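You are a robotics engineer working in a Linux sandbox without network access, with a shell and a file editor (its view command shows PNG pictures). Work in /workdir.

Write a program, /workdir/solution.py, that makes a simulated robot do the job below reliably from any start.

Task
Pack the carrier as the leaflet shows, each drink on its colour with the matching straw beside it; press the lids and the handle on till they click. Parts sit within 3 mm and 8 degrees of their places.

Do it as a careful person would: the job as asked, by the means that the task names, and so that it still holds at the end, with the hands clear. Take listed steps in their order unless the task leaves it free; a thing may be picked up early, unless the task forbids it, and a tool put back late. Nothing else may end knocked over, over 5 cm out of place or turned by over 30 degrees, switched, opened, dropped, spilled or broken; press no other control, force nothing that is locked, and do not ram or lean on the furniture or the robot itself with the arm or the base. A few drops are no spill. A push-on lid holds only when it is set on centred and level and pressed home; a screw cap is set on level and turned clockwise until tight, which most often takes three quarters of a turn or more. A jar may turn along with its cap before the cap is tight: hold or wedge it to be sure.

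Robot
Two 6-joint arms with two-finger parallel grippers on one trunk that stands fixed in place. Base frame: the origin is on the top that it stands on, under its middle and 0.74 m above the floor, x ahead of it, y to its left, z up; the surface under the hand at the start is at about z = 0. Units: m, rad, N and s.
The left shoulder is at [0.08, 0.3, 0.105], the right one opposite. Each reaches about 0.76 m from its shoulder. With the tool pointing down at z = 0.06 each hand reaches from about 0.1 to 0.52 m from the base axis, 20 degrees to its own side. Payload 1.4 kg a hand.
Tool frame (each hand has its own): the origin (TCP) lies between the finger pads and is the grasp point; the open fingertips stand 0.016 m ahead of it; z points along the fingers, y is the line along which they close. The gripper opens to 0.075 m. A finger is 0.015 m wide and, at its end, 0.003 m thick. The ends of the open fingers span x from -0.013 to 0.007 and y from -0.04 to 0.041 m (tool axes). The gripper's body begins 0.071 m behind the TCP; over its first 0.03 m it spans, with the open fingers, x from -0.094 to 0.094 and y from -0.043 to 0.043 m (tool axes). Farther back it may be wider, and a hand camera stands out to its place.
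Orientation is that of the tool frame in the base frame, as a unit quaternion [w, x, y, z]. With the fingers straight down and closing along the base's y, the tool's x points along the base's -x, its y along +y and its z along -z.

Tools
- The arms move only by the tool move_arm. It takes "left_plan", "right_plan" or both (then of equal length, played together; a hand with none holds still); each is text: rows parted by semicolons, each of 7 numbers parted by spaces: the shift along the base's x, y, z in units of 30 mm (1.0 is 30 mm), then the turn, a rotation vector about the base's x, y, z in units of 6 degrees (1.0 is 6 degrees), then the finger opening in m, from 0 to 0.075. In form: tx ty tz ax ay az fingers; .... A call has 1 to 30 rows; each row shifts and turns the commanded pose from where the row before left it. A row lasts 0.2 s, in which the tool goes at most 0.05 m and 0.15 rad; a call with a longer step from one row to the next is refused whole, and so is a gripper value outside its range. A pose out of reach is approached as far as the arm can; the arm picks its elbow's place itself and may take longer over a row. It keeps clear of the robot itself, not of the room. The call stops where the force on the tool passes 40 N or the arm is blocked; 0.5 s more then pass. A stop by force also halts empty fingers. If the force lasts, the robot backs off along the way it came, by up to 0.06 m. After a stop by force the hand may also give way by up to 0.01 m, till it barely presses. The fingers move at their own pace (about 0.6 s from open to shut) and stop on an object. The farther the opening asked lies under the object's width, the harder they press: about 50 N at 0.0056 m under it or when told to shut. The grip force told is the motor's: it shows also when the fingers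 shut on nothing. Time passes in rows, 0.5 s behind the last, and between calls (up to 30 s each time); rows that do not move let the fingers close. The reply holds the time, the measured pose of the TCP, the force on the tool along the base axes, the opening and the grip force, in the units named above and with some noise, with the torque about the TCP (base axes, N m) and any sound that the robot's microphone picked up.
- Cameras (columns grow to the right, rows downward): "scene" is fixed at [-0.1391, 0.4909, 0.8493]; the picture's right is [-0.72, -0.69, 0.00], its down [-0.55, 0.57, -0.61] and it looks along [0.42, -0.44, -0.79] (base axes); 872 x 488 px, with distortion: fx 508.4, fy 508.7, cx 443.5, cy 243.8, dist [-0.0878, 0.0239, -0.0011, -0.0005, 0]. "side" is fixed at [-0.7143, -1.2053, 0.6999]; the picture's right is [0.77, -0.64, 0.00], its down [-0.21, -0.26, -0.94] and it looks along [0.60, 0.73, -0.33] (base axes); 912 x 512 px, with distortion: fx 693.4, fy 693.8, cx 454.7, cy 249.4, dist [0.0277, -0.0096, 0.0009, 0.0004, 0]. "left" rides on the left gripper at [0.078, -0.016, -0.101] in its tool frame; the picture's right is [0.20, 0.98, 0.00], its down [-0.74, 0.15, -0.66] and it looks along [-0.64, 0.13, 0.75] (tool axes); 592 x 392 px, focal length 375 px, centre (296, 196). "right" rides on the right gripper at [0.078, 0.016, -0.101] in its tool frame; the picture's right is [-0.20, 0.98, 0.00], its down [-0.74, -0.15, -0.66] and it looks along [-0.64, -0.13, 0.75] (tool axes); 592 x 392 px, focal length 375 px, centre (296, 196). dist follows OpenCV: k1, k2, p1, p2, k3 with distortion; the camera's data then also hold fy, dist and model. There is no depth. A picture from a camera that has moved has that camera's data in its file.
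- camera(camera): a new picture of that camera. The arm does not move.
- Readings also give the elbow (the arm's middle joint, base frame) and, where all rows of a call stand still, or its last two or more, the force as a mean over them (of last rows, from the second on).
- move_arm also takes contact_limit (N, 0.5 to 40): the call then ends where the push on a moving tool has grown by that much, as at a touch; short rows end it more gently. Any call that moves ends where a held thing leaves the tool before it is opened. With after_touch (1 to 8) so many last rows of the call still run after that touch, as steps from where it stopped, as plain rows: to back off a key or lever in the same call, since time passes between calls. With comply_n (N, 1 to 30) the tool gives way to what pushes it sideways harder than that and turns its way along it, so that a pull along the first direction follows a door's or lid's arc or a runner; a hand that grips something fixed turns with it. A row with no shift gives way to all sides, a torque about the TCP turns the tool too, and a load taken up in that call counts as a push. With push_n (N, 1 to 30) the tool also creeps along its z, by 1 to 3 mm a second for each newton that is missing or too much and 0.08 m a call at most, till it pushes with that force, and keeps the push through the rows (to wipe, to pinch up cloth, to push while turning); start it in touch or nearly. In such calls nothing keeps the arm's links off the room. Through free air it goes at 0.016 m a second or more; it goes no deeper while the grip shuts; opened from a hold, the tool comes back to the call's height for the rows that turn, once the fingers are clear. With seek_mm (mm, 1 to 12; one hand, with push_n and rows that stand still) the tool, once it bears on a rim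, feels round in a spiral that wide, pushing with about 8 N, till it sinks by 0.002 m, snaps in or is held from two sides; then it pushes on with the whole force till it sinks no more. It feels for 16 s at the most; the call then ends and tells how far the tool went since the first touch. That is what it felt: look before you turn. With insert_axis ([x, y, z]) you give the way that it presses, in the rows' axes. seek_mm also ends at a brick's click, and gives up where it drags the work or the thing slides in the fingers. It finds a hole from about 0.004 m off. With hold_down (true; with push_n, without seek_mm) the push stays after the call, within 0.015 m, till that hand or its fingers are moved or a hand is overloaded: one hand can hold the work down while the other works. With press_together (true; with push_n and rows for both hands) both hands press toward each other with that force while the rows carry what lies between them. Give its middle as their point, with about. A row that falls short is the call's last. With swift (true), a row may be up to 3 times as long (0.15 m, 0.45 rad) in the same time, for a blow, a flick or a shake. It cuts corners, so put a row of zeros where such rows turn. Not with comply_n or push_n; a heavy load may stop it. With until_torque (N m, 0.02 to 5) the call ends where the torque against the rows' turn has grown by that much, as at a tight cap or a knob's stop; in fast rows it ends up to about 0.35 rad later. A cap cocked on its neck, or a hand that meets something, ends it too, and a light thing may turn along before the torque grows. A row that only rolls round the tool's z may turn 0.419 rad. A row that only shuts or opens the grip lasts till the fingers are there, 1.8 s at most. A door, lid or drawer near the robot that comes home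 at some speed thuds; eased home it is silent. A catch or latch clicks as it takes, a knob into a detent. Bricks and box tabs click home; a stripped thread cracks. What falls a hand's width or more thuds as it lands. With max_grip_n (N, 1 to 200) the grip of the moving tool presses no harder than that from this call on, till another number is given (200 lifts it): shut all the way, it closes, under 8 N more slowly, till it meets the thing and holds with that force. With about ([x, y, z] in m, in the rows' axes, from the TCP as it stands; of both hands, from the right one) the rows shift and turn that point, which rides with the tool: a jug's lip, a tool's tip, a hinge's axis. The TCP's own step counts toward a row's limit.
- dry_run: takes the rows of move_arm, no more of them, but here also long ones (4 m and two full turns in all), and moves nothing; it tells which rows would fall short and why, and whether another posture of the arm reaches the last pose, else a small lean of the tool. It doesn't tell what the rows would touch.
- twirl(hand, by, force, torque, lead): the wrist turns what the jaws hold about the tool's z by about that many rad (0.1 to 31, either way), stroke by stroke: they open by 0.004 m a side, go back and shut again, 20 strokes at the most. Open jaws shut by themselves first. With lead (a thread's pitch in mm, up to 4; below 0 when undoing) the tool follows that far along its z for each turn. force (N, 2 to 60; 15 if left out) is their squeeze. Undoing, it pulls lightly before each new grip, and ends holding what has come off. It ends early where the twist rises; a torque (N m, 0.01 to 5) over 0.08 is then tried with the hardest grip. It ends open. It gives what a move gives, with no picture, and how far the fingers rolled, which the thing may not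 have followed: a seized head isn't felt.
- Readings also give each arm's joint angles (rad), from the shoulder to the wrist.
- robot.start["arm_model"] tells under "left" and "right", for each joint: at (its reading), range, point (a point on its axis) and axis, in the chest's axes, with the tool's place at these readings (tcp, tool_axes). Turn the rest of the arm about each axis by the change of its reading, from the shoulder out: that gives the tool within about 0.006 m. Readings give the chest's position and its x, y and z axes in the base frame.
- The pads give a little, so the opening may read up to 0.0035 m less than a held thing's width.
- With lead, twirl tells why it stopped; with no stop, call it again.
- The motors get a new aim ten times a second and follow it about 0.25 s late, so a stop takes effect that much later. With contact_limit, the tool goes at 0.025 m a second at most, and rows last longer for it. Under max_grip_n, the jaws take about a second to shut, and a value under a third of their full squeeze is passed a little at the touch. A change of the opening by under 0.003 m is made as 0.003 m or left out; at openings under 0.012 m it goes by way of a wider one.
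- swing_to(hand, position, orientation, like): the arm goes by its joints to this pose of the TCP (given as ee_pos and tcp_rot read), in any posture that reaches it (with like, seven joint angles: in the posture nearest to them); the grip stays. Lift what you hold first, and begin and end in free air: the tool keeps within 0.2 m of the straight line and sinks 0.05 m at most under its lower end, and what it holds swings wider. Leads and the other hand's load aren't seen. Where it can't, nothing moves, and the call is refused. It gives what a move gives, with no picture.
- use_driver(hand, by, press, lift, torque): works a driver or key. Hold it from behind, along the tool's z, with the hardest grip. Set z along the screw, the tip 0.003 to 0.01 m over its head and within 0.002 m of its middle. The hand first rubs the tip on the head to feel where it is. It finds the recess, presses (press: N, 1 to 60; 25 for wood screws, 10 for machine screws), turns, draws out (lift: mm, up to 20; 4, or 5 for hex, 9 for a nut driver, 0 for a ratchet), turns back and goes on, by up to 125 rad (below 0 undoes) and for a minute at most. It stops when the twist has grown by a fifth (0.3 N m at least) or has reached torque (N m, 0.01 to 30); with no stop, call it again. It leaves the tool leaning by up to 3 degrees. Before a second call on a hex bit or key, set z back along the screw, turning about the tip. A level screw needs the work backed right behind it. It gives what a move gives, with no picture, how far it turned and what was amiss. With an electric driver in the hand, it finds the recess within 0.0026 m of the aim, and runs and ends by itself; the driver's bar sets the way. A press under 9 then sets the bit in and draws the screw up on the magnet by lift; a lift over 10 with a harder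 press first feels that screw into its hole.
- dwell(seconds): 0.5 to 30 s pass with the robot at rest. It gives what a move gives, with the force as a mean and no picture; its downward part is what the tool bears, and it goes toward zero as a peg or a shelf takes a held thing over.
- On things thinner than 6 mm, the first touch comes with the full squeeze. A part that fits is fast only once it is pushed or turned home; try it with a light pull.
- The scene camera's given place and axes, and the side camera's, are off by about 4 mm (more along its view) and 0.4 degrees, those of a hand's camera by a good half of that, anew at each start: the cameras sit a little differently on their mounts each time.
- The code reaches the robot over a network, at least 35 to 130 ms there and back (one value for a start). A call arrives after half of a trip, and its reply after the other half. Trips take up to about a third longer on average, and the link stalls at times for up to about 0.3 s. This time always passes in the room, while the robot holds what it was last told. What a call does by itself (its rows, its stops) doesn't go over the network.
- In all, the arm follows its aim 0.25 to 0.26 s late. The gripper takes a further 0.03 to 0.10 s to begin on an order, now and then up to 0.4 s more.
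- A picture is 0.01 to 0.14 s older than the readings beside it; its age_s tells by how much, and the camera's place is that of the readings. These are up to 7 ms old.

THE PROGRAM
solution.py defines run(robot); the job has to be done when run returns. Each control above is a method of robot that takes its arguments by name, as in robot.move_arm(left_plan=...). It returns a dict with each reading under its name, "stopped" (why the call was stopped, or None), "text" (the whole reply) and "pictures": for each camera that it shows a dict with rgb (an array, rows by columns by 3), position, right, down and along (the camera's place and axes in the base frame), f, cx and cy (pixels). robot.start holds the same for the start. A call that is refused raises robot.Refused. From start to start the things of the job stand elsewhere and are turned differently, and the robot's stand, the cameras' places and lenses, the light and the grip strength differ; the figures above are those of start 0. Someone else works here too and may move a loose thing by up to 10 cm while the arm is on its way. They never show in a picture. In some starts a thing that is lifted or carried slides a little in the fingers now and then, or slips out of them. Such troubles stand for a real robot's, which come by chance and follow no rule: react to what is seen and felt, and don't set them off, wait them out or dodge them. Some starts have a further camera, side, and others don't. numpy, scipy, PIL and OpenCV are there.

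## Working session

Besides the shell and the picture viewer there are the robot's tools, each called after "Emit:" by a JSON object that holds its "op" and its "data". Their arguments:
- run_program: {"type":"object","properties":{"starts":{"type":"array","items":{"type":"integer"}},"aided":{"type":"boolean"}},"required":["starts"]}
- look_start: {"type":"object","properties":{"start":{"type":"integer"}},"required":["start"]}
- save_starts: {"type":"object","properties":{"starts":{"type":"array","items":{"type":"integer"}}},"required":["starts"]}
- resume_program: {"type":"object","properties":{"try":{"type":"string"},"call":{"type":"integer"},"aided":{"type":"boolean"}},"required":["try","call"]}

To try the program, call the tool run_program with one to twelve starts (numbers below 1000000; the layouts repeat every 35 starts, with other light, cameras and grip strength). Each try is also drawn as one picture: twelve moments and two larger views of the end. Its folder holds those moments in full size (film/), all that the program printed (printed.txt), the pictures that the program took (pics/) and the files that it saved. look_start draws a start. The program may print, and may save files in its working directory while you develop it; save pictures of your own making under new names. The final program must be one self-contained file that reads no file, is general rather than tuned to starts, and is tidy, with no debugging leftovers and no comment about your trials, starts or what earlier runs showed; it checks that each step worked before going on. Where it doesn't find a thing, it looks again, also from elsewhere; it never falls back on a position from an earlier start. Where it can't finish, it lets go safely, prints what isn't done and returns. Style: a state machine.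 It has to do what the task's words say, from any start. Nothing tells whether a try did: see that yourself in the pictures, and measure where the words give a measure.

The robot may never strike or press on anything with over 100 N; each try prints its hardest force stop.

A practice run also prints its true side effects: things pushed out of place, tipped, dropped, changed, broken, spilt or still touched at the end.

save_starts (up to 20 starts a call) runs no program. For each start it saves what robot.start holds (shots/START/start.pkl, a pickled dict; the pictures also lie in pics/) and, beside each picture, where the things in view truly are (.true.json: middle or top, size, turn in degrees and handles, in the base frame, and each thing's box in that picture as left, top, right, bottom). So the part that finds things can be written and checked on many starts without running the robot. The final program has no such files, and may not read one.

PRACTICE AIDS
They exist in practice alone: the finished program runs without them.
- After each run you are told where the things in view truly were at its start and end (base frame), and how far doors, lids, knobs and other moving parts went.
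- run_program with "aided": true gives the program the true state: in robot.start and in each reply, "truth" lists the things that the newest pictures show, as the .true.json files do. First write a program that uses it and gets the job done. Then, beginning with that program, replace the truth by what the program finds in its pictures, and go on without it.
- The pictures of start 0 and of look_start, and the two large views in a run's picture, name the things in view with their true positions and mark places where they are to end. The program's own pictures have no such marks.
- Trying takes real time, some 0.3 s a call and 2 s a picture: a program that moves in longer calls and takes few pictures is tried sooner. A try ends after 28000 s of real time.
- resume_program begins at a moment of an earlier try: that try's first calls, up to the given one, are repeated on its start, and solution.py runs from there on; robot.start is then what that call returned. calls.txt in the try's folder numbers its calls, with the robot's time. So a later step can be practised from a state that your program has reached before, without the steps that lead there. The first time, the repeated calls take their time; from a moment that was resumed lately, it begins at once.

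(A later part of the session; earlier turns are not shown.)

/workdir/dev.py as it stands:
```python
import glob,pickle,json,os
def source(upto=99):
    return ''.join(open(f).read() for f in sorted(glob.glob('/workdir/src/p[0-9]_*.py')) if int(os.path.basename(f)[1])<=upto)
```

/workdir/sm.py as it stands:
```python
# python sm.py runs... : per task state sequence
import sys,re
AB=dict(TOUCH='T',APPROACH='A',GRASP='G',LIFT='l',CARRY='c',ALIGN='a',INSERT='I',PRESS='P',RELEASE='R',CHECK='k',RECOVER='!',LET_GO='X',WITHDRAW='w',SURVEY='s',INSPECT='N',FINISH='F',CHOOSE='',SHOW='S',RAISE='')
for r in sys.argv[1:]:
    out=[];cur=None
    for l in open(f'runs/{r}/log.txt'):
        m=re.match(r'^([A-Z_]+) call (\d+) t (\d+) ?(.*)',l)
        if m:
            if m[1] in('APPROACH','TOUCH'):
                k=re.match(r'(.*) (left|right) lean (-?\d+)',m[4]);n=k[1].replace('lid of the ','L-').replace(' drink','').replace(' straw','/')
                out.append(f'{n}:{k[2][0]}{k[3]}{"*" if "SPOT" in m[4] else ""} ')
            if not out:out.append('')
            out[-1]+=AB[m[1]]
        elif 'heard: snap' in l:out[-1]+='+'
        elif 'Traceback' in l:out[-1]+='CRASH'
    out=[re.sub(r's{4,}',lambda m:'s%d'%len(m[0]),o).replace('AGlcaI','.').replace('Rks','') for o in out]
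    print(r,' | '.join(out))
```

Emit:
{"op": "run_program", "data": {"starts": [60,61,62,63,64,65,66,67,68,69,70,71], "aided": true}}

```text
start 60: the program ran to its end; ended at 902 s after 547 calls; force stops 0; side effects: none; picture: runs/024_start60/film.png
truly, at the start (base frame, m): cup carrier middle [0.315, 0.067, 0.022], turned 16.0 degrees; jelly drink middle [0.262, 0.302, 0.046], turned -89.0 degrees; wide straw middle [0.47, -0.285, 0.078], turned -90.0 degrees; jelly drink middle [0.345, 0.419, 0.046], turned -89.0 degrees; wide straw middle [0.47, -0.195, 0.078], turned -90.0 degrees; jelly drink middle [0.347, 0.304, 0.046], turned -89.0 degrees; wide straw middle [0.47, -0.33, 0.078], turned -90.0 degrees; jelly drink middle [0.26, 0.417, 0.046], turned -89.0 degrees; wide straw middle [0.47, -0.241, 0.078], turned -90.0 degrees; tall ice pack middle [0.44, 0.421, 0.038], turned -89.0 degrees; syrup bottle middle [0.442, 0.306, 0.039], turned -89.0 degrees; drink lid middle [0.265, -0.207, 0.014], turned -90.0 degrees; drink lid middle [0.265, -0.295, 0.014], turned -90.0 degrees; drink lid middle [0.36, -0.207, 0.014], turned -90.0 degrees; drink lid middle [0.36, -0.295, 0.014], turned -90.0 degrees; carrier handle middle [0.38, -0.38, 0.074], turned -90.0 degrees
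truly, at the end (base frame, m): cup carrier middle [0.315, 0.067, 0.022], turned 16.0 degrees; jelly drink middle [0.244, 0.093, 0.05], turned -132.0 degrees; wide straw middle [0.19, 0.099, 0.082], turned -14.0 degrees; jelly drink middle [0.363, 0.125, 0.05], turned -148.0 degrees; wide straw middle [0.403, 0.162, 0.082], turned -59.0 degrees; jelly drink middle [0.269, 0.01, 0.05], turned -147.0 degrees; wide straw middle [0.226, -0.027, 0.082], turned -29.0 degrees; jelly drink middle [0.384, 0.044, 0.05], turned -162.0 degrees; wide straw middle [0.44, 0.034, 0.082], turned -44.0 degrees; tall ice pack middle [0.314, 0.068, 0.042], turned -164.0 degrees; syrup bottle middle [0.417, 0.098, 0.043], turned -117.0 degrees; drink lid middle [0.363, 0.125, 0.097], turned -29.0 degrees; drink lid middle [0.269, 0.01, 0.097], turned -74.0 degrees; drink lid middle [0.384, 0.044, 0.097], turned -76.0 degrees; drink lid middle [0.244, 0.093, 0.097], turned -12.0 degrees; carrier handle middle [0.315, 0.067, 0.078], turned 16.0 degrees
done 15 calls 547 looks 152

start 61: the program ran to its end; ended at 832 s after 508 calls; force stops 0; side effects: none; picture: runs/024_start61/film.png
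truly, at the start (base frame, m): cup carrier middle [0.343, 0.023, 0.022], turned 94.0 degrees; jelly drink middle [0.266, 0.273, 0.046], turned -86.0 degrees; wide straw middle [0.47, -0.285, 0.078], turned -90.0 degrees; jelly drink middle [0.343, 0.393, 0.046], turned -86.0 degrees; wide straw middle [0.47, -0.195, 0.078], turned -90.0 degrees; jelly drink middle [0.35, 0.278, 0.046], turned -86.0 degrees; wide straw middle [0.469, -0.33, 0.078], turned -90.0 degrees; jelly drink middle [0.258, 0.387, 0.046], turned -86.0 degrees; wide straw middle [0.47, -0.24, 0.078], turned -90.0 degrees; tall ice pack middle [0.438, 0.399, 0.038], turned -86.0 degrees; syrup bottle middle [0.445, 0.284, 0.039], turned -86.0 degrees; drink lid middle [0.265, -0.207, 0.014], turned -90.0 degrees; drink lid middle [0.265, -0.295, 0.014], turned -90.0 degrees; drink lid middle [0.36, -0.207, 0.014], turned -90.0 degrees; drink lid middle [0.36, -0.295, 0.014], turned -90.0 degrees; carrier handle middle [0.38, -0.38, 0.074], turned -90.0 degrees
truly, at the end (base frame, m): cup carrier middle [0.343, 0.023, 0.022], turned 94.0 degrees; jelly drink middle [0.303, -0.04, 0.05], turned -125.0 degrees; wide straw middle [0.284, -0.092, 0.082], turned -26.0 degrees; jelly drink middle [0.294, 0.081, 0.05], turned -127.0 degrees; wide straw middle [0.269, 0.13, 0.082], turned -25.0 degrees; jelly drink middle [0.389, -0.034, 0.05], turned -127.0 degrees; wide straw middle [0.416, -0.083, 0.082], turned -55.0 degrees; jelly drink middle [0.381, 0.088, 0.05], turned -143.0 degrees; wide straw middle [0.401, 0.138, 0.082], turned -40.0 degrees; tall ice pack middle [0.342, 0.023, 0.042], turned -86.0 degrees; syrup bottle middle [0.336, 0.129, 0.043], turned 113.0 degrees; drink lid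 middle [0.381, 0.088, 0.097], turned -55.0 degrees; drink lid middle [0.303, -0.04, 0.097], turned -100.0 degrees; drink lid middle [0.389, -0.034, 0.097], turned -85.0 degrees; drink lid middle [0.294, 0.081, 0.097], turned -25.0 degrees; carrier handle middle [0.343, 0.023, 0.078], turned -86.0 degrees
done 15 calls 508 looks 144

start 62: the simulator could not run this start; take another

start 63: the program ran to its end; ended at 868 s after 525 calls; force stops 0; side effects: none; picture: runs/024_start63/film.png
truly, at the start (base frame, m): cup carrier middle [0.369, 0.219, 0.022], turned -101.0 degrees; jelly drink middle [0.204, 0.471, 0.046], turned -81.0 degrees; wide straw middle [0.47, -0.085, 0.078], turned -90.0 degrees; jelly drink middle [0.269, 0.598, 0.046], turned -81.0 degrees; wide straw middle [0.47, 0.005, 0.078], turned -90.0 degrees; jelly drink middle [0.288, 0.484, 0.046], turned -81.0 degrees; wide straw middle [0.47, -0.13, 0.078], turned -90.0 degrees; jelly drink middle [0.185, 0.584, 0.046], turned -81.0 degrees; wide straw middle [0.47, -0.04, 0.078], turned -90.0 degrees; tall ice pack middle [0.363, 0.613, 0.038], turned -81.0 degrees; syrup bottle middle [0.381, 0.499, 0.039], turned -81.0 degrees; drink lid middle [0.265, -0.007, 0.014], turned -90.0 degrees; drink lid middle [0.265, -0.095, 0.014], turned -90.0 degrees; drink lid middle [0.36, -0.007, 0.014], turned -90.0 degrees; drink lid middle [0.36, -0.095, 0.014], turned -90.0 degrees; carrier handle middle [0.38, -0.18, 0.074], turned -90.0 degrees
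truly, at the end (base frame, m): cup carrier middle [0.369, 0.219, 0.022], turned -101.0 degrees; jelly drink middle [0.422, 0.271, 0.05], turned -136.0 degrees; wide straw middle [0.456, 0.316, 0.082], turned -71.0 degrees; jelly drink middle [0.401, 0.152, 0.05], turned -166.0 degrees; wide straw middle [0.412, 0.098, 0.082], turned -56.0 degrees; jelly drink middle [0.34, 0.288, 0.05], turned -136.0 degrees; wide straw middle [0.327, 0.342, 0.082], turned -41.0 degrees; jelly drink middle [0.316, 0.168, 0.05], turned 179.0 degrees; wide straw middle [0.282, 0.123, 0.082], turned -73.0 degrees; tall ice pack middle [0.369, 0.219, 0.042], turned -101.0 degrees; syrup bottle middle [0.348, 0.115, 0.043], turned 73.0 degrees; drink lid middle [0.401, 0.152, 0.097], turned -28.0 degrees; drink lid middle [0.316, 0.168, 0.097], turned 17.0 degrees; drink lid middle [0.422, 0.271, 0.097], turned -41.0 degrees; drink lid middle [0.34, 0.288, 0.097], turned -85.0 degrees; carrier handle middle [0.369, 0.219, 0.078], turned -101.0 degrees
handle: set down, to be taken up another way
done 15 calls 525 looks 147

start 64: the program ran to its end; ended at 1015 s after 611 calls; force stops 0; side effects: none; picture: runs/024_start64/film.png
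truly, at the start (base frame, m): cup carrier middle [0.33, 0.047, 0.022], turned 39.0 degrees; jelly drink middle [0.244, 0.294, 0.046], turned -88.0 degrees; wide straw middle [0.47, -0.285, 0.078], turned -90.0 degrees; jelly drink middle [0.325, 0.412, 0.046], turned -88.0 degrees; wide straw middle [0.47, -0.195, 0.078], turned -90.0 degrees; jelly drink middle [0.329, 0.297, 0.046], turned -88.0 degrees; wide straw middle [0.47, -0.33, 0.078], turned -90.0 degrees; jelly drink middle [0.24, 0.409, 0.046], turned -88.0 degrees; wide straw middle [0.47, -0.24, 0.078], turned -92.0 degrees; tall ice pack middle [0.42, 0.416, 0.038], turned -88.0 degrees; syrup bottle middle [0.424, 0.301, 0.039], turned -88.0 degrees; drink lid middle [0.265, -0.207, 0.014], turned -90.0 degrees; drink lid middle [0.265, -0.295, 0.014], turned -90.0 degrees; drink lid middle [0.36, -0.207, 0.014], turned -90.0 degrees; drink lid middle [0.36, -0.295, 0.014], turned -90.0 degrees; carrier handle middle [0.38, -0.38, 0.074], turned -90.0 degrees
truly, at the end (base frame, m): cup carrier middle [0.33, 0.047, 0.022], turned 39.0 degrees; jelly drink middle [0.254, 0.043, 0.05], turned -153.0 degrees; wide straw middle [0.202, 0.029, 0.082], turned -66.0 degrees; jelly drink middle [0.35, 0.12, 0.05], turned -153.0 degrees; wide straw middle [0.375, 0.169, 0.082], turned -51.0 degrees; jelly drink middle [0.31, -0.023, 0.05], turned -137.0 degrees; wide straw middle [0.285, -0.074, 0.082], turned -51.0 degrees; jelly drink middle [0.403, 0.053, 0.05], turned -155.0 degrees; wide straw middle [0.458, 0.066, 0.082], turned -54.0 degrees; tall ice pack middle [0.33, 0.047, 0.042], turned -141.0 degrees; syrup bottle middle [0.412, 0.114, 0.043], turned 12.0 degrees; drink lid middle [0.35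, 0.12, 0.097], turned -96.0 degrees; drink lid middle [0.31, -0.023, 0.097], turned -51.0 degrees; drink lid middle [0.403, 0.053, 0.097], turned -51.0 degrees; drink lid middle [0.254, 0.043, 0.097], turned -21.0 degrees; carrier handle middle [0.33, 0.047, 0.078], turned -141.0 degrees
handle: set down, to be taken up another way
handle: set down, to be taken up another way
done 15 calls 611 looks 168

start 65: the program ran to its end; ended at 877 s after 498 calls; force stops 0; side effects: none; picture: runs/024_start65/film.png
truly, at the start (base frame, m): cup carrier middle [0.332, -0.005, 0.022], turned -20.0 degrees; jelly drink middle [0.234, 0.259, 0.046], turned -81.0 degrees; wide straw middle [0.47, -0.285, 0.078], turned -90.0 degrees; jelly drink middle [0.301, 0.386, 0.046], turned -81.0 degrees; wide straw middle [0.47, -0.195, 0.078], turned -90.0 degrees; jelly drink middle [0.318, 0.272, 0.046], turned -81.0 degrees; wide straw middle [0.47, -0.33, 0.078], turned -90.0 degrees; jelly drink middle [0.217, 0.373, 0.046], turned -81.0 degrees; wide straw middle [0.47, -0.241, 0.078], turned -90.0 degrees; tall ice pack middle [0.395, 0.4, 0.038], turned -81.0 degrees; syrup bottle middle [0.412, 0.286, 0.039], turned -81.0 degrees; drink lid middle [0.265, -0.207, 0.014], turned -90.0 degrees; drink lid middle [0.265, -0.295, 0.014], turned -90.0 degrees; drink lid middle [0.36, -0.207, 0.014], turned -90.0 degrees; drink lid middle [0.36, -0.295, 0.014], turned -90.0 degrees; carrier handle middle [0.38, -0.38, 0.074], turned -90.0 degrees
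truly, at the end (base frame, m): cup carrier middle [0.332, -0.005, 0.022], turned -20.0 degrees; jelly drink middle [0.288, 0.057, 0.05], turned -146.0 degrees; wide straw middle [0.25, 0.095, 0.082], turned -20.0 degrees; jelly drink middle [0.403, 0.016, 0.05], turned -131.0 degrees; wide straw middle [0.459, 0.021, 0.082], turned -124.0 degrees; jelly drink middle [0.26, -0.023, 0.05], turned -146.0 degrees; wide straw middle [0.206, -0.03, 0.082], turned -96.0 degrees; jelly drink middle [0.375, -0.064, 0.05], turned 169.0 degrees; wide straw middle [0.415, -0.103, 0.082], turned 70.0 degrees; tall ice pack middle [0.332, -0.006, 0.042], turned 160.0 degrees; syrup bottle middle [0.432, -0.041, 0.043], turned -147.0 degrees; drink lid middle [0.375, -0.064, 0.097], turned -36.0 degrees; drink lid middle [0.288, 0.057, 0.097], turned -36.0 degrees; drink lid middle [0.403, 0.016, 0.097], turned -49.0 degrees; drink lid middle [0.26, -0.023, 0.097], turned -6.0 degrees; carrier handle middle [0.332, -0.005, 0.078], turned -20.0 degrees
done 15 calls 498 looks 150

start 66: the program ran to its end; ended at 863 s after 520 calls; force stops 0; side effects: none; picture: runs/024_start66/film.png
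truly, at the start (base frame, m): cup carrier middle [0.325, 0.198, 0.022], turned 178.0 degrees; jelly drink middle [0.2, 0.507, 0.046], turned -100.0 degrees; wide straw middle [0.47, -0.085, 0.078], turned -90.0 degrees; jelly drink middle [0.303, 0.606, 0.046], turned -100.0 degrees; wide straw middle [0.47, 0.005, 0.078], turned -90.0 degrees; jelly drink middle [0.283, 0.493, 0.046], turned -100.0 degrees; wide straw middle [0.47, -0.13, 0.078], turned -90.0 degrees; jelly drink middle [0.219, 0.621, 0.046], turned -100.0 degrees; wide straw middle [0.47, -0.04, 0.078], turned -90.0 degrees; tall ice pack middle [0.396, 0.59, 0.038], turned -100.0 degrees; syrup bottle middle [0.377, 0.477, 0.039], turned -100.0 degrees; drink lid middle [0.265, -0.007, 0.014], turned -90.0 degrees; drink lid middle [0.265, -0.095, 0.014], turned -90.0 degrees; drink lid middle [0.36, -0.007, 0.014], turned -90.0 degrees; drink lid middle [0.36, -0.095, 0.014], turned -90.0 degrees; carrier handle middle [0.38, -0.18, 0.074], turned -90.0 degrees
truly, at the end (base frame, m): cup carrier middle [0.325, 0.198, 0.022], turned 178.0 degrees; jelly drink middle [0.383, 0.153, 0.05], turned -178.0 degrees; wide straw middle [0.434, 0.127, 0.082], turned -63.0 degrees; jelly drink middle [0.261, 0.158, 0.05], turned -178.0 degrees; wide straw middle [0.211, 0.136, 0.082], turned -94.0 degrees; jelly drink middle [0.386, 0.238, 0.05], turned -163.0 degrees; wide straw middle [0.439, 0.259, 0.082], turned -93.0 degrees; jelly drink middle [0.265, 0.243, 0.05], turned 167.0 degrees; wide straw middle [0.217, 0.269, 0.082], turned -63.0 degrees; tall ice pack middle [0.324, 0.198, 0.042], turned 178.0 degrees; syrup bottle middle [0.219, 0.202, 0.043], turned -27.0 degrees; drink lid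 middle [0.383, 0.153, 0.097], turned -93.0 degrees; drink lid middle [0.265, 0.243, 0.097], turned -63.0 degrees; drink lid middle [0.386, 0.238, 0.097], turned -92.0 degrees; drink lid middle [0.261, 0.158, 0.097], turned -123.0 degrees; carrier handle middle [0.325, 0.198, 0.078], turned -3.0 degrees
handle: set down, to be taken up another way
done 15 calls 520 looks 146

start 67: the program ran to its end; ended at 916 s after 558 calls; force stops 0; side effects: none; picture: runs/024_start67/film.png
truly, at the start (base frame, m): cup carrier middle [0.318, 0.233, 0.022], turned -7.0 degrees; jelly drink middle [0.214, 0.467, 0.046], turned -77.0 degrees; wide straw middle [0.47, -0.085, 0.078], turned -90.0 degrees; jelly drink middle [0.272, 0.597, 0.046], turned -77.0 degrees; wide straw middle [0.47, 0.005, 0.078], turned -90.0 degrees; jelly drink middle [0.297, 0.485, 0.046], turned -77.0 degrees; wide straw middle [0.47, -0.13, 0.078], turned -90.0 degrees; jelly drink middle [0.189, 0.579, 0.046], turned -77.0 degrees; wide straw middle [0.47, -0.04, 0.078], turned -90.0 degrees; tall ice pack middle [0.365, 0.618, 0.038], turned -77.0 degrees; syrup bottle middle [0.39, 0.506, 0.039], turned -77.0 degrees; drink lid middle [0.265, -0.007, 0.014], turned -90.0 degrees; drink lid middle [0.265, -0.095, 0.014], turned -90.0 degrees; drink lid middle [0.36, -0.007, 0.014], turned -90.0 degrees; drink lid middle [0.36, -0.095, 0.014], turned -90.0 degrees; carrier handle middle [0.38, -0.18, 0.074], turned -90.0 degrees
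truly, at the end (base frame, m): cup carrier middle [0.318, 0.233, 0.022], turned -7.0 degrees; jelly drink middle [0.262, 0.284, 0.05], turned -130.0 degrees; wide straw middle [0.216, 0.313, 0.082], turned 8.0 degrees; jelly drink middle [0.383, 0.268, 0.05], turned -146.0 degrees; wide straw middle [0.437, 0.285, 0.082], turned -37.0 degrees; jelly drink middle [0.251, 0.199, 0.05], turned -131.0 degrees; wide straw middle [0.2, 0.182, 0.082], turned -82.0 degrees; jelly drink middle [0.372, 0.182, 0.05], turned -162.0 degrees; wide straw middle [0.42, 0.153, 0.082], turned -53.0 degrees; tall ice pack middle [0.318, 0.234, 0.042], turned 172.0 degrees; syrup bottle middle [0.424, 0.221, 0.043], turned -81.0 degrees; drink lid middle [0.372, 0.182, 0.097], turned -69.0 degrees; drink lid middle [0.262, 0.284, 0.097], turned -22.0 degrees; drink lid middle [0.383, 0.268, 0.097], turned -55.0 degrees; drink lid middle [0.251, 0.199, 0.097], turned -113.0 degrees; carrier handle middle [0.318, 0.233, 0.078], turned -7.0 degrees
lid of the pink drink: the part isn't where it was
pink straw: the part doesn't go in, and the other hand can't see it there
yellow straw: the part doesn't go in, and the other hand can't see it there
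handle: set down, to be taken up another way
done 15 calls 558 looks 164

start 68: the program ran to its end; ended at 823 s after 494 calls; force stops 0; side effects: none; picture: runs/024_start68/film.png
truly, at the start (base frame, m): cup carrier middle [0.322, 0.051, 0.022], turned 171.0 degrees; jelly drink middle [0.255, 0.285, 0.046], turned -89.0 degrees; wide straw middle [0.47, -0.285, 0.078], turned -90.0 degrees; jelly drink middle [0.338, 0.402, 0.046], turned -89.0 degrees; wide straw middle [0.47, -0.195, 0.078], turned -90.0 degrees; jelly drink middle [0.34, 0.287, 0.046], turned -89.0 degrees; wide straw middle [0.469, -0.33, 0.078], turned -90.0 degrees; jelly drink middle [0.253, 0.4, 0.046], turned -89.0 degrees; wide straw middle [0.47, -0.24, 0.078], turned -90.0 degrees; tall ice pack middle [0.433, 0.403, 0.038], turned -89.0 degrees; syrup bottle middle [0.435, 0.288, 0.039], turned -89.0 degrees; drink lid middle [0.265, -0.207, 0.014], turned -90.0 degrees; drink lid middle [0.265, -0.295, 0.014], turned -90.0 degrees; drink lid middle [0.36, -0.207, 0.014], turned -90.0 degrees; drink lid middle [0.36, -0.295, 0.014], turned -90.0 degrees; carrier handle middle [0.38, -0.38, 0.074], turned -90.0 degrees
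truly, at the end (base frame, m): cup carrier middle [0.322, 0.051, 0.022], turned 171.0 degrees; jelly drink middle [0.375, 0.0, 0.05], turned -143.0 degrees; wide straw middle [0.423, -0.031, 0.082], turned -68.0 degrees; jelly drink middle [0.254, 0.018, 0.05], turned -158.0 degrees; wide straw middle [0.203, 0.003, 0.082], turned -83.0 degrees; jelly drink middle [0.388, 0.085, 0.05], turned -127.0 degrees; wide straw middle [0.442, 0.1, 0.082], turned -39.0 degrees; jelly drink middle [0.267, 0.103, 0.05], turned -157.0 degrees; wide straw middle [0.223, 0.134, 0.082], turned -38.0 degrees; tall ice pack middle [0.322, 0.051, 0.042], turned 171.0 degrees; syrup bottle middle [0.217, 0.068, 0.043], turned 15.0 degrees; drink lid middle [0.375, 0.0, 0.097], turned -70.0 degrees; drink lid middle [0.267, 0.103, 0.097], turned -38.0 degrees; drink lid middle [0.388, 0.085, 0.097], turned -23.0 degrees; drink lid middle [0.254, 0.018, 0.097], turned 6.0 degrees; carrier handle middle [0.322, 0.051, 0.078], turned -9.0 degrees
lid of the pink drink: the part isn't where it was
done 15 calls 494 looks 138

start 69: the program ran to its end; ended at 851 s after 538 calls; force stops 0; side effects: none; picture: runs/024_start69/film.png
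truly, at the start (base frame, m): cup carrier middle [0.319, 0.194, 0.022], turned 175.0 degrees; jelly drink middle [0.203, 0.52, 0.046], turned -109.0 degrees; wide straw middle [0.47, -0.085, 0.078], turned -90.0 degrees; jelly drink middle [0.321, 0.601, 0.046], turned -109.0 degrees; wide straw middle [0.47, 0.005, 0.078], turned -90.0 degrees; jelly drink middle [0.284, 0.492, 0.046], turned -109.0 degrees; wide straw middle [0.47, -0.13, 0.078], turned -90.0 degrees; jelly drink middle [0.241, 0.629, 0.046], turned -109.0 degrees; wide straw middle [0.47, -0.04, 0.078], turned -90.0 degrees; tall ice pack middle [0.411, 0.57, 0.038], turned -109.0 degrees; syrup bottle middle [0.374, 0.461, 0.039], turned -109.0 degrees; drink lid middle [0.265, -0.007, 0.014], turned -90.0 degrees; drink lid middle [0.265, -0.095, 0.014], turned -90.0 degrees; drink lid middle [0.36, -0.007, 0.014], turned -90.0 degrees; drink lid middle [0.36, -0.095, 0.014], turned -90.0 degrees; carrier handle middle [0.38, -0.18, 0.074], turned -90.0 degrees
truly, at the end (base frame, m): cup carrier middle [0.319, 0.194, 0.022], turned 175.0 degrees; jelly drink middle [0.375, 0.147, 0.05], turned 172.0 degrees; wide straw middle [0.424, 0.119, 0.082], turned -50.0 degrees; jelly drink middle [0.254, 0.157, 0.05], turned 172.0 degrees; wide straw middle [0.203, 0.138, 0.082], turned -95.0 degrees; jelly drink middle [0.382, 0.231, 0.05], turned -143.0 degrees; wide straw middle [0.436, 0.25, 0.082], turned -80.0 degrees; jelly drink middle [0.261, 0.243, 0.05], turned 157.0 degrees; wide straw middle [0.215, 0.269, 0.082], turned -64.0 degrees; tall ice pack middle [0.319, 0.195, 0.042], turned 175.0 degrees; syrup bottle middle [0.214, 0.203, 0.043], turned 142.0 degrees; drink lid middle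 [0.375, 0.147, 0.097], turned -52.0 degrees; drink lid middle [0.261, 0.243, 0.097], turned -49.0 degrees; drink lid middle [0.382, 0.231, 0.097], turned -50.0 degrees; drink lid middle [0.254, 0.157, 0.097], turned -124.0 degrees; carrier handle middle [0.319, 0.194, 0.078], turned -5.0 degrees
green straw: the part doesn't go in, and the other hand can't see it there
handle: set down, to be taken up another way
done 15 calls 538 looks 153

start 70: the program ran to its end; ended at 796 s after 486 calls; force stops 0; side effects: none; picture: runs/024_start70/film.png
truly, at the start (base frame, m): cup carrier middle [0.349, 0.055, 0.022], turned 165.0 degrees; jelly drink middle [0.212, 0.292, 0.046], turned -87.0 degrees; wide straw middle [0.472, -0.283, 0.078], turned -90.0 degrees; jelly drink middle [0.291, 0.411, 0.046], turned -87.0 degrees; wide straw middle [0.472, -0.193, 0.078], turned -90.0 degrees; jelly drink middle [0.297, 0.296, 0.046], turned -87.0 degrees; wide straw middle [0.472, -0.328, 0.078], turned -90.0 degrees; jelly drink middle [0.206, 0.407, 0.046], turned -87.0 degrees; wide straw middle [0.472, -0.239, 0.078], turned -90.0 degrees; tall ice pack middle [0.386, 0.415, 0.038], turned -87.0 degrees; syrup bottle middle [0.391, 0.3, 0.039], turned -87.0 degrees; drink lid middle [0.266, -0.207, 0.014], turned -89.0 degrees; drink lid middle [0.267, -0.294, 0.014], turned -90.0 degrees; drink lid middle [0.362, -0.206, 0.014], turned -90.0 degrees; drink lid middle [0.362, -0.294, 0.014], turned -90.0 degrees; carrier handle middle [0.382, -0.379, 0.074], turned -90.0 degrees
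truly, at the end (base frame, m): cup carrier middle [0.349, 0.055, 0.022], turned 165.0 degrees; jelly drink middle [0.396, -0.002, 0.05], turned -163.0 degrees; wide straw middle [0.44, -0.038, 0.082], turned -61.0 degrees; jelly drink middle [0.278, 0.029, 0.05], turned -164.0 degrees; wide straw middle [0.224, 0.02, 0.082], turned -91.0 degrees; jelly drink middle [0.419, 0.082, 0.05], turned -118.0 degrees; wide straw middle [0.473, 0.09, 0.082], turned -45.0 degrees; jelly drink middle [0.301, 0.113, 0.05], turned -119.0 degrees; wide straw middle [0.26, 0.148, 0.082], turned -45.0 degrees; tall ice pack middle [0.349, 0.056, 0.042], turned 165.0 degrees; syrup bottle middle [0.245, 0.084, 0.043], turned -148.0 degrees; drink lid middle [0.396, -0.002, 0.097], turned -75.0 degrees; drink lid middle [0.301, 0.113, 0.097], turned -46.0 degrees; drink lid middle [0.419, 0.082, 0.097], turned -62.0 degrees; drink lid middle [0.278, 0.029, 0.097], turned -30.0 degrees; carrier handle middle [0.349, 0.055, 0.078], turned -15.0 degrees
done 15 calls 486 looks 139

start 71: the program ran to its end; ended at 863 s after 527 calls; force stops 0; side effects: none; picture: runs/024_start71/film.png
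truly, at the start (base frame, m): cup carrier middle [0.394, 0.045, 0.022], turned -87.0 degrees; jelly drink middle [0.224, 0.309, 0.046], turned -90.0 degrees; wide straw middle [0.47, -0.285, 0.078], turned -90.0 degrees; jelly drink middle [0.309, 0.424, 0.046], turned -90.0 degrees; wide straw middle [0.47, -0.195, 0.078], turned -90.0 degrees; jelly drink middle [0.309, 0.309, 0.046], turned -90.0 degrees; wide straw middle [0.47, -0.33, 0.078], turned -90.0 degrees; jelly drink middle [0.224, 0.424, 0.046], turned -90.0 degrees; wide straw middle [0.47, -0.24, 0.078], turned -90.0 degrees; tall ice pack middle [0.404, 0.424, 0.038], turned -90.0 degrees; syrup bottle middle [0.404, 0.309, 0.039], turned -90.0 degrees; drink lid middle [0.265, -0.207, 0.014], turned -90.0 degrees; drink lid middle [0.265, -0.295, 0.014], turned -90.0 degrees; drink lid middle [0.36, -0.207, 0.014], turned -90.0 degrees; drink lid middle [0.36, -0.295, 0.014], turned -90.0 degrees; carrier handle middle [0.38, -0.38, 0.074], turned -90.0 degrees
truly, at the end (base frame, m): cup carrier middle [0.394, 0.045, 0.022], turned -87.0 degrees; jelly drink middle [0.432, 0.109, 0.05], turned -146.0 degrees; wide straw middle [0.454, 0.16, 0.082], turned -28.0 degrees; jelly drink middle [0.438, -0.013, 0.05], turned -163.0 degrees; wide straw middle [0.464, -0.063, 0.082], turned -58.0 degrees; jelly drink middle [0.346, 0.105, 0.05], turned -118.0 degrees; wide straw middle [0.322, 0.153, 0.082], turned -13.0 degrees; jelly drink middle [0.352, -0.017, 0.05], turned -163.0 degrees; wide straw middle [0.333, -0.068, 0.082], turned -42.0 degrees; tall ice pack middle [0.394, 0.045, 0.042], turned -87.0 degrees; syrup bottle middle [0.398, -0.061, 0.043], turned -117.0 degrees; drink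 lid middle [0.432, 0.109, 0.097], turned -43.0 degrees; drink lid middle [0.346, 0.105, 0.097], turned -27.0 degrees; drink lid middle [0.438, -0.013, 0.097], turned -56.0 degrees; drink lid middle [0.352, -0.017, 0.097], turned -43.0 degrees; carrier handle middle [0.394, 0.045, 0.078], turned -87.0 degrees
done 15 calls 527 looks 150
```

```bash
cd /workdir; cp -r src src_bak7; python sm.py $(ls runs | grep ^024) | sed 's/ \.\(P+\)\? |/|/g'; grep -c "heard: snap" runs/024*/log.txt | tr '\n' ' '; grep -h "TEXT" runs/024*/log.txt | grep -v "heard: snap'\]" | cut -c1-200 | sort | uniq -c
```

```text
024_start60 s11 | blue:l15| green:l7| yellow:l7| pink:l7| L-blue:r22| L-green:l30| L-yellow:r15| L-pink:r15 .waIP+ | bottle:l15| ice pack:l15| blue/:r38| green/:r45| yellow/:r22| pink/:r15 .waI | handle:r30 AGlcawaIP+NF
024_start61 s13 | yellow:l22| blue:l15| pink:l15| green:l7| L-yellow:r15| L-blue:l30| L-pink:r15| L-green:r22| ice pack:l22| bottle:l-15| yellow/:r22 .waI | blue/:r45| pink/:r15| green/:r22| handle:r30 .P+NF
024_start63 s12 | pink:l7| green:l7| yellow:l-0| blue:l-0| L-pink:l15| L-green:l15| L-yellow:l15 .waIP+ | L-blue:l7| ice pack:l15| bottle:l-7| pink/:l45| green/:l30| yellow/:l45| blue/:r22| handle:l68 .P | handle:l10 TP+NF
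024_start64 s12 | blue:l15| green:l7| yellow:l15| pink:l7| L-blue:r22 .waIP+ | L-green:l30| L-yellow:r15 .waIwaIwaIP+ | L-pink:r15| bottle:l-0| ice pack:l15| blue/:r38| green/:r38| yellow/:r22| pink/:r15| handle:r22*| handle:l53 .P | handle:l20 TP+NF
024_start65 s25 | green:l15| blue:l22| pink:l7| yellow:l7| L-green:r22| L-blue:r15| L-pink:r15| L-yellow:r15| bottle:l22| ice pack:l15| green/:r30| blue/:r-15| pink/:r22| yellow/:r15| handle:r22 .P+NF
024_start66 s11 | yellow:l7| pink:l7| blue:l7| green:l15| L-yellow:l15| L-pink:l15| L-blue:l15| L-green:l22| ice pack:l22| bottle:l-15| yellow/:l53| pink/:r45| blue/:r45| green/:r30| handle:r45 AGlcawaIP | handle:l15 TP+NF
024_start67 s12 | green:l7| blue:l7| pink:l7| yellow:l7| L-green:l15| L-blue:l15| L-pink:l15 A!ss | L-pink:l15| L-yellow:l22| bottle:l-0| ice pack:l15| green/:l38 .waI | blue/:l38| pink/:r60 .waIwScaI | yellow/:r30 .waIwScaI | handle:r45 .P | handle:l15 TP+NF
024_start68 s11 | yellow:l15| pink:l15| blue:l7| green:l7| L-yellow:r30| L-pink:r22 A!ss | L-pink:r22| L-blue:r22| L-green:r15| ice pack:l15| bottle:l-22| yellow/:r45| pink/:r30| blue/:r30| green/:r15| handle:r22 .P+NF
024_start69 s14 | yellow:l7| pink:l7| blue:l7| green:l7| L-yellow:l7| L-pink:l15| L-blue:l15| L-green:l15| ice pack:l15| bottle:l-22| yellow/:l53| pink/:r45 .waI | blue/:r45| green/:r30 .waIwScaI | handle:r45 .P | handle:l15 TP+NF
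024_start70 s9 | yellow:l15| pink:l15| blue:l7| green:l7| L-yellow:r30| L-pink:r15| L-blue:r22| L-green:r15| ice pack:l22| bottle:l15| yellow/:r45 .waI | pink/:r22| blue/:r30| green/:r15| handle:r22 .P+NF
024_start71 s13 | green:l22| pink:l15| blue:l15| yellow:l7| L-green:r22 .waIP+ | L-pink:l30| L-blue:r15 .waIP+ | L-yellow:r30 .waIP+ | bottle:l22| ice pack:l15| green/:r30| pink/:r53| blue/:r15| yellow/:r38| handle:r38 .P+NF
runs/024_start60/log.txt:5 runs/024_start61/log.txt:5 runs/024_start63/log.txt:5 runs/024_start64/log.txt:5 runs/024_start65/log.txt:5 runs/024_start66/log.txt:5 runs/024_start67/log.txt:5 runs/024_start68/log.txt:5 runs/024_start69/log.txt:5 runs/024_start70/log.txt:5 runs/024_start71/log.txt:5 
```

View /workdir/runs/024_start67/film.png

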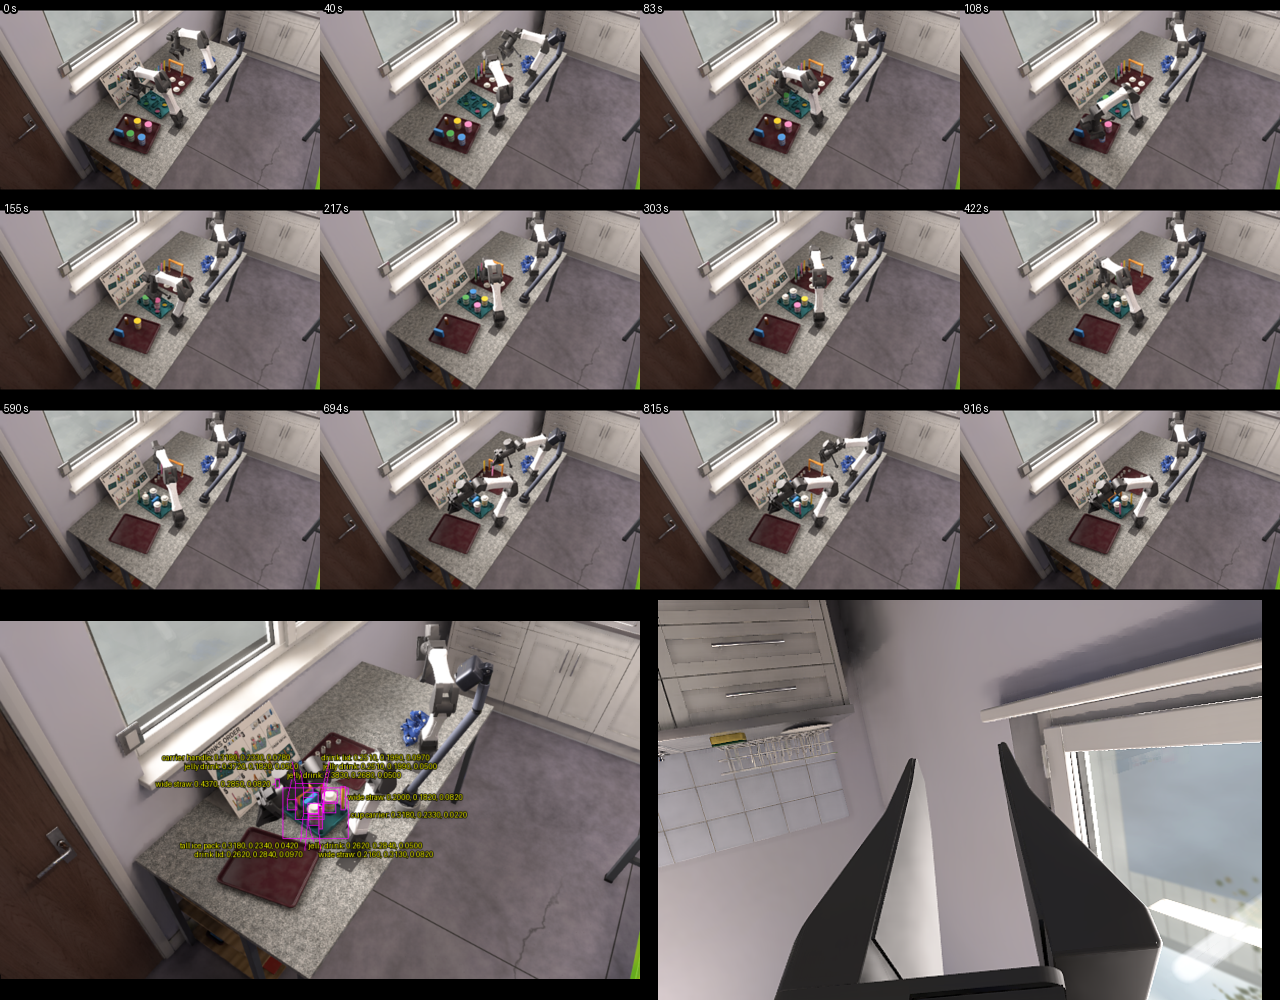

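```bash
cd /workdir && ls && cat mk.py && wc -l src/* && diff -r src src_bak7 && echo same
```

```text
an1.py
an10.py
an11.py
an12.py
an13.py
an14.py
an15.py
an16.py
an17.py
an18.py
an19.py
an2.py
an20.py
an21.py
an22.py
an23.py
an24.py
an25.py
an26.py
an27.py
an28.py
an29.py
an3.py
an30.py
an31.py
an32.py
an4.py
an40.py
an41.py
an42.py
an43.py
an44.py
an45.py
an46.py
an47.py
an48.py
an49.py
an5.py
an50.py
an51.py
an52.py
an53.py
an54.py
an55.py
an56.py
an57.py
an58.py
an59.py
an6.py
an60.py
an61.py
an62.py
an63.py
an64.py
an65.py
an7.py
an8.py
an9.py
ba.py
ba2.py
body.pkl
dev.py
devlib.py
e1.py
e10.py
e11.py
e12.py
e13.py
e14.py
e15.py
e16.py
e17.py
e18.py
e2.py
e3.py
e4.py
e5.py
e6.py
e7.py
e8.py
e9.py
ed.py
explib.py
f1.pkl
f2.pkl
fit2.py
fit3.py
fitfinger.py
fitshape.py
g.npy
hook1.py
hook2.py
hookcam.py
kin.py
lg.py
mk.py
mont.py
o1.txt
o2.txt
ov.py
pics
reach.py
rp.py
runs
shots
sm.py
solution.py
src
src_bak1
src_bak2
src_bak3
src_bak4
src_bak5
src_bak6
src_bak7
start0
t1.py
tags.py
tail.py
tb.py
tm.py
tplan.py
tplan_a.txt
tplan_b.txt
tplan_old.txt
tplan_out.txt
view
vis0.py
zoom.py
import sys
from dev import source
# python mk.py final | python mk.py dev "CFG overrides"
s=source(9)
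if sys.argv[1]!='final': s+='\n# ======== dev tail\n'+open('/workdir/devlib.py').read()+open('/workdir/tail.py').read()+'\n'+'\n'.join(sys.argv[2:])+'\n'
open('/workdir/solution.py','w').write(s);compile(s,'s','exec')
   208 src/p1_geometry.py
   115 src/p2_parts.py
   309 src/p3_vision.py
   130 src/p4_arm.py
   376 src/p5_belief.py
   341 src/p6_plan.py
   101 src/p7_pilot.py
   438 src/p8_job.py
  2018 total
same
```

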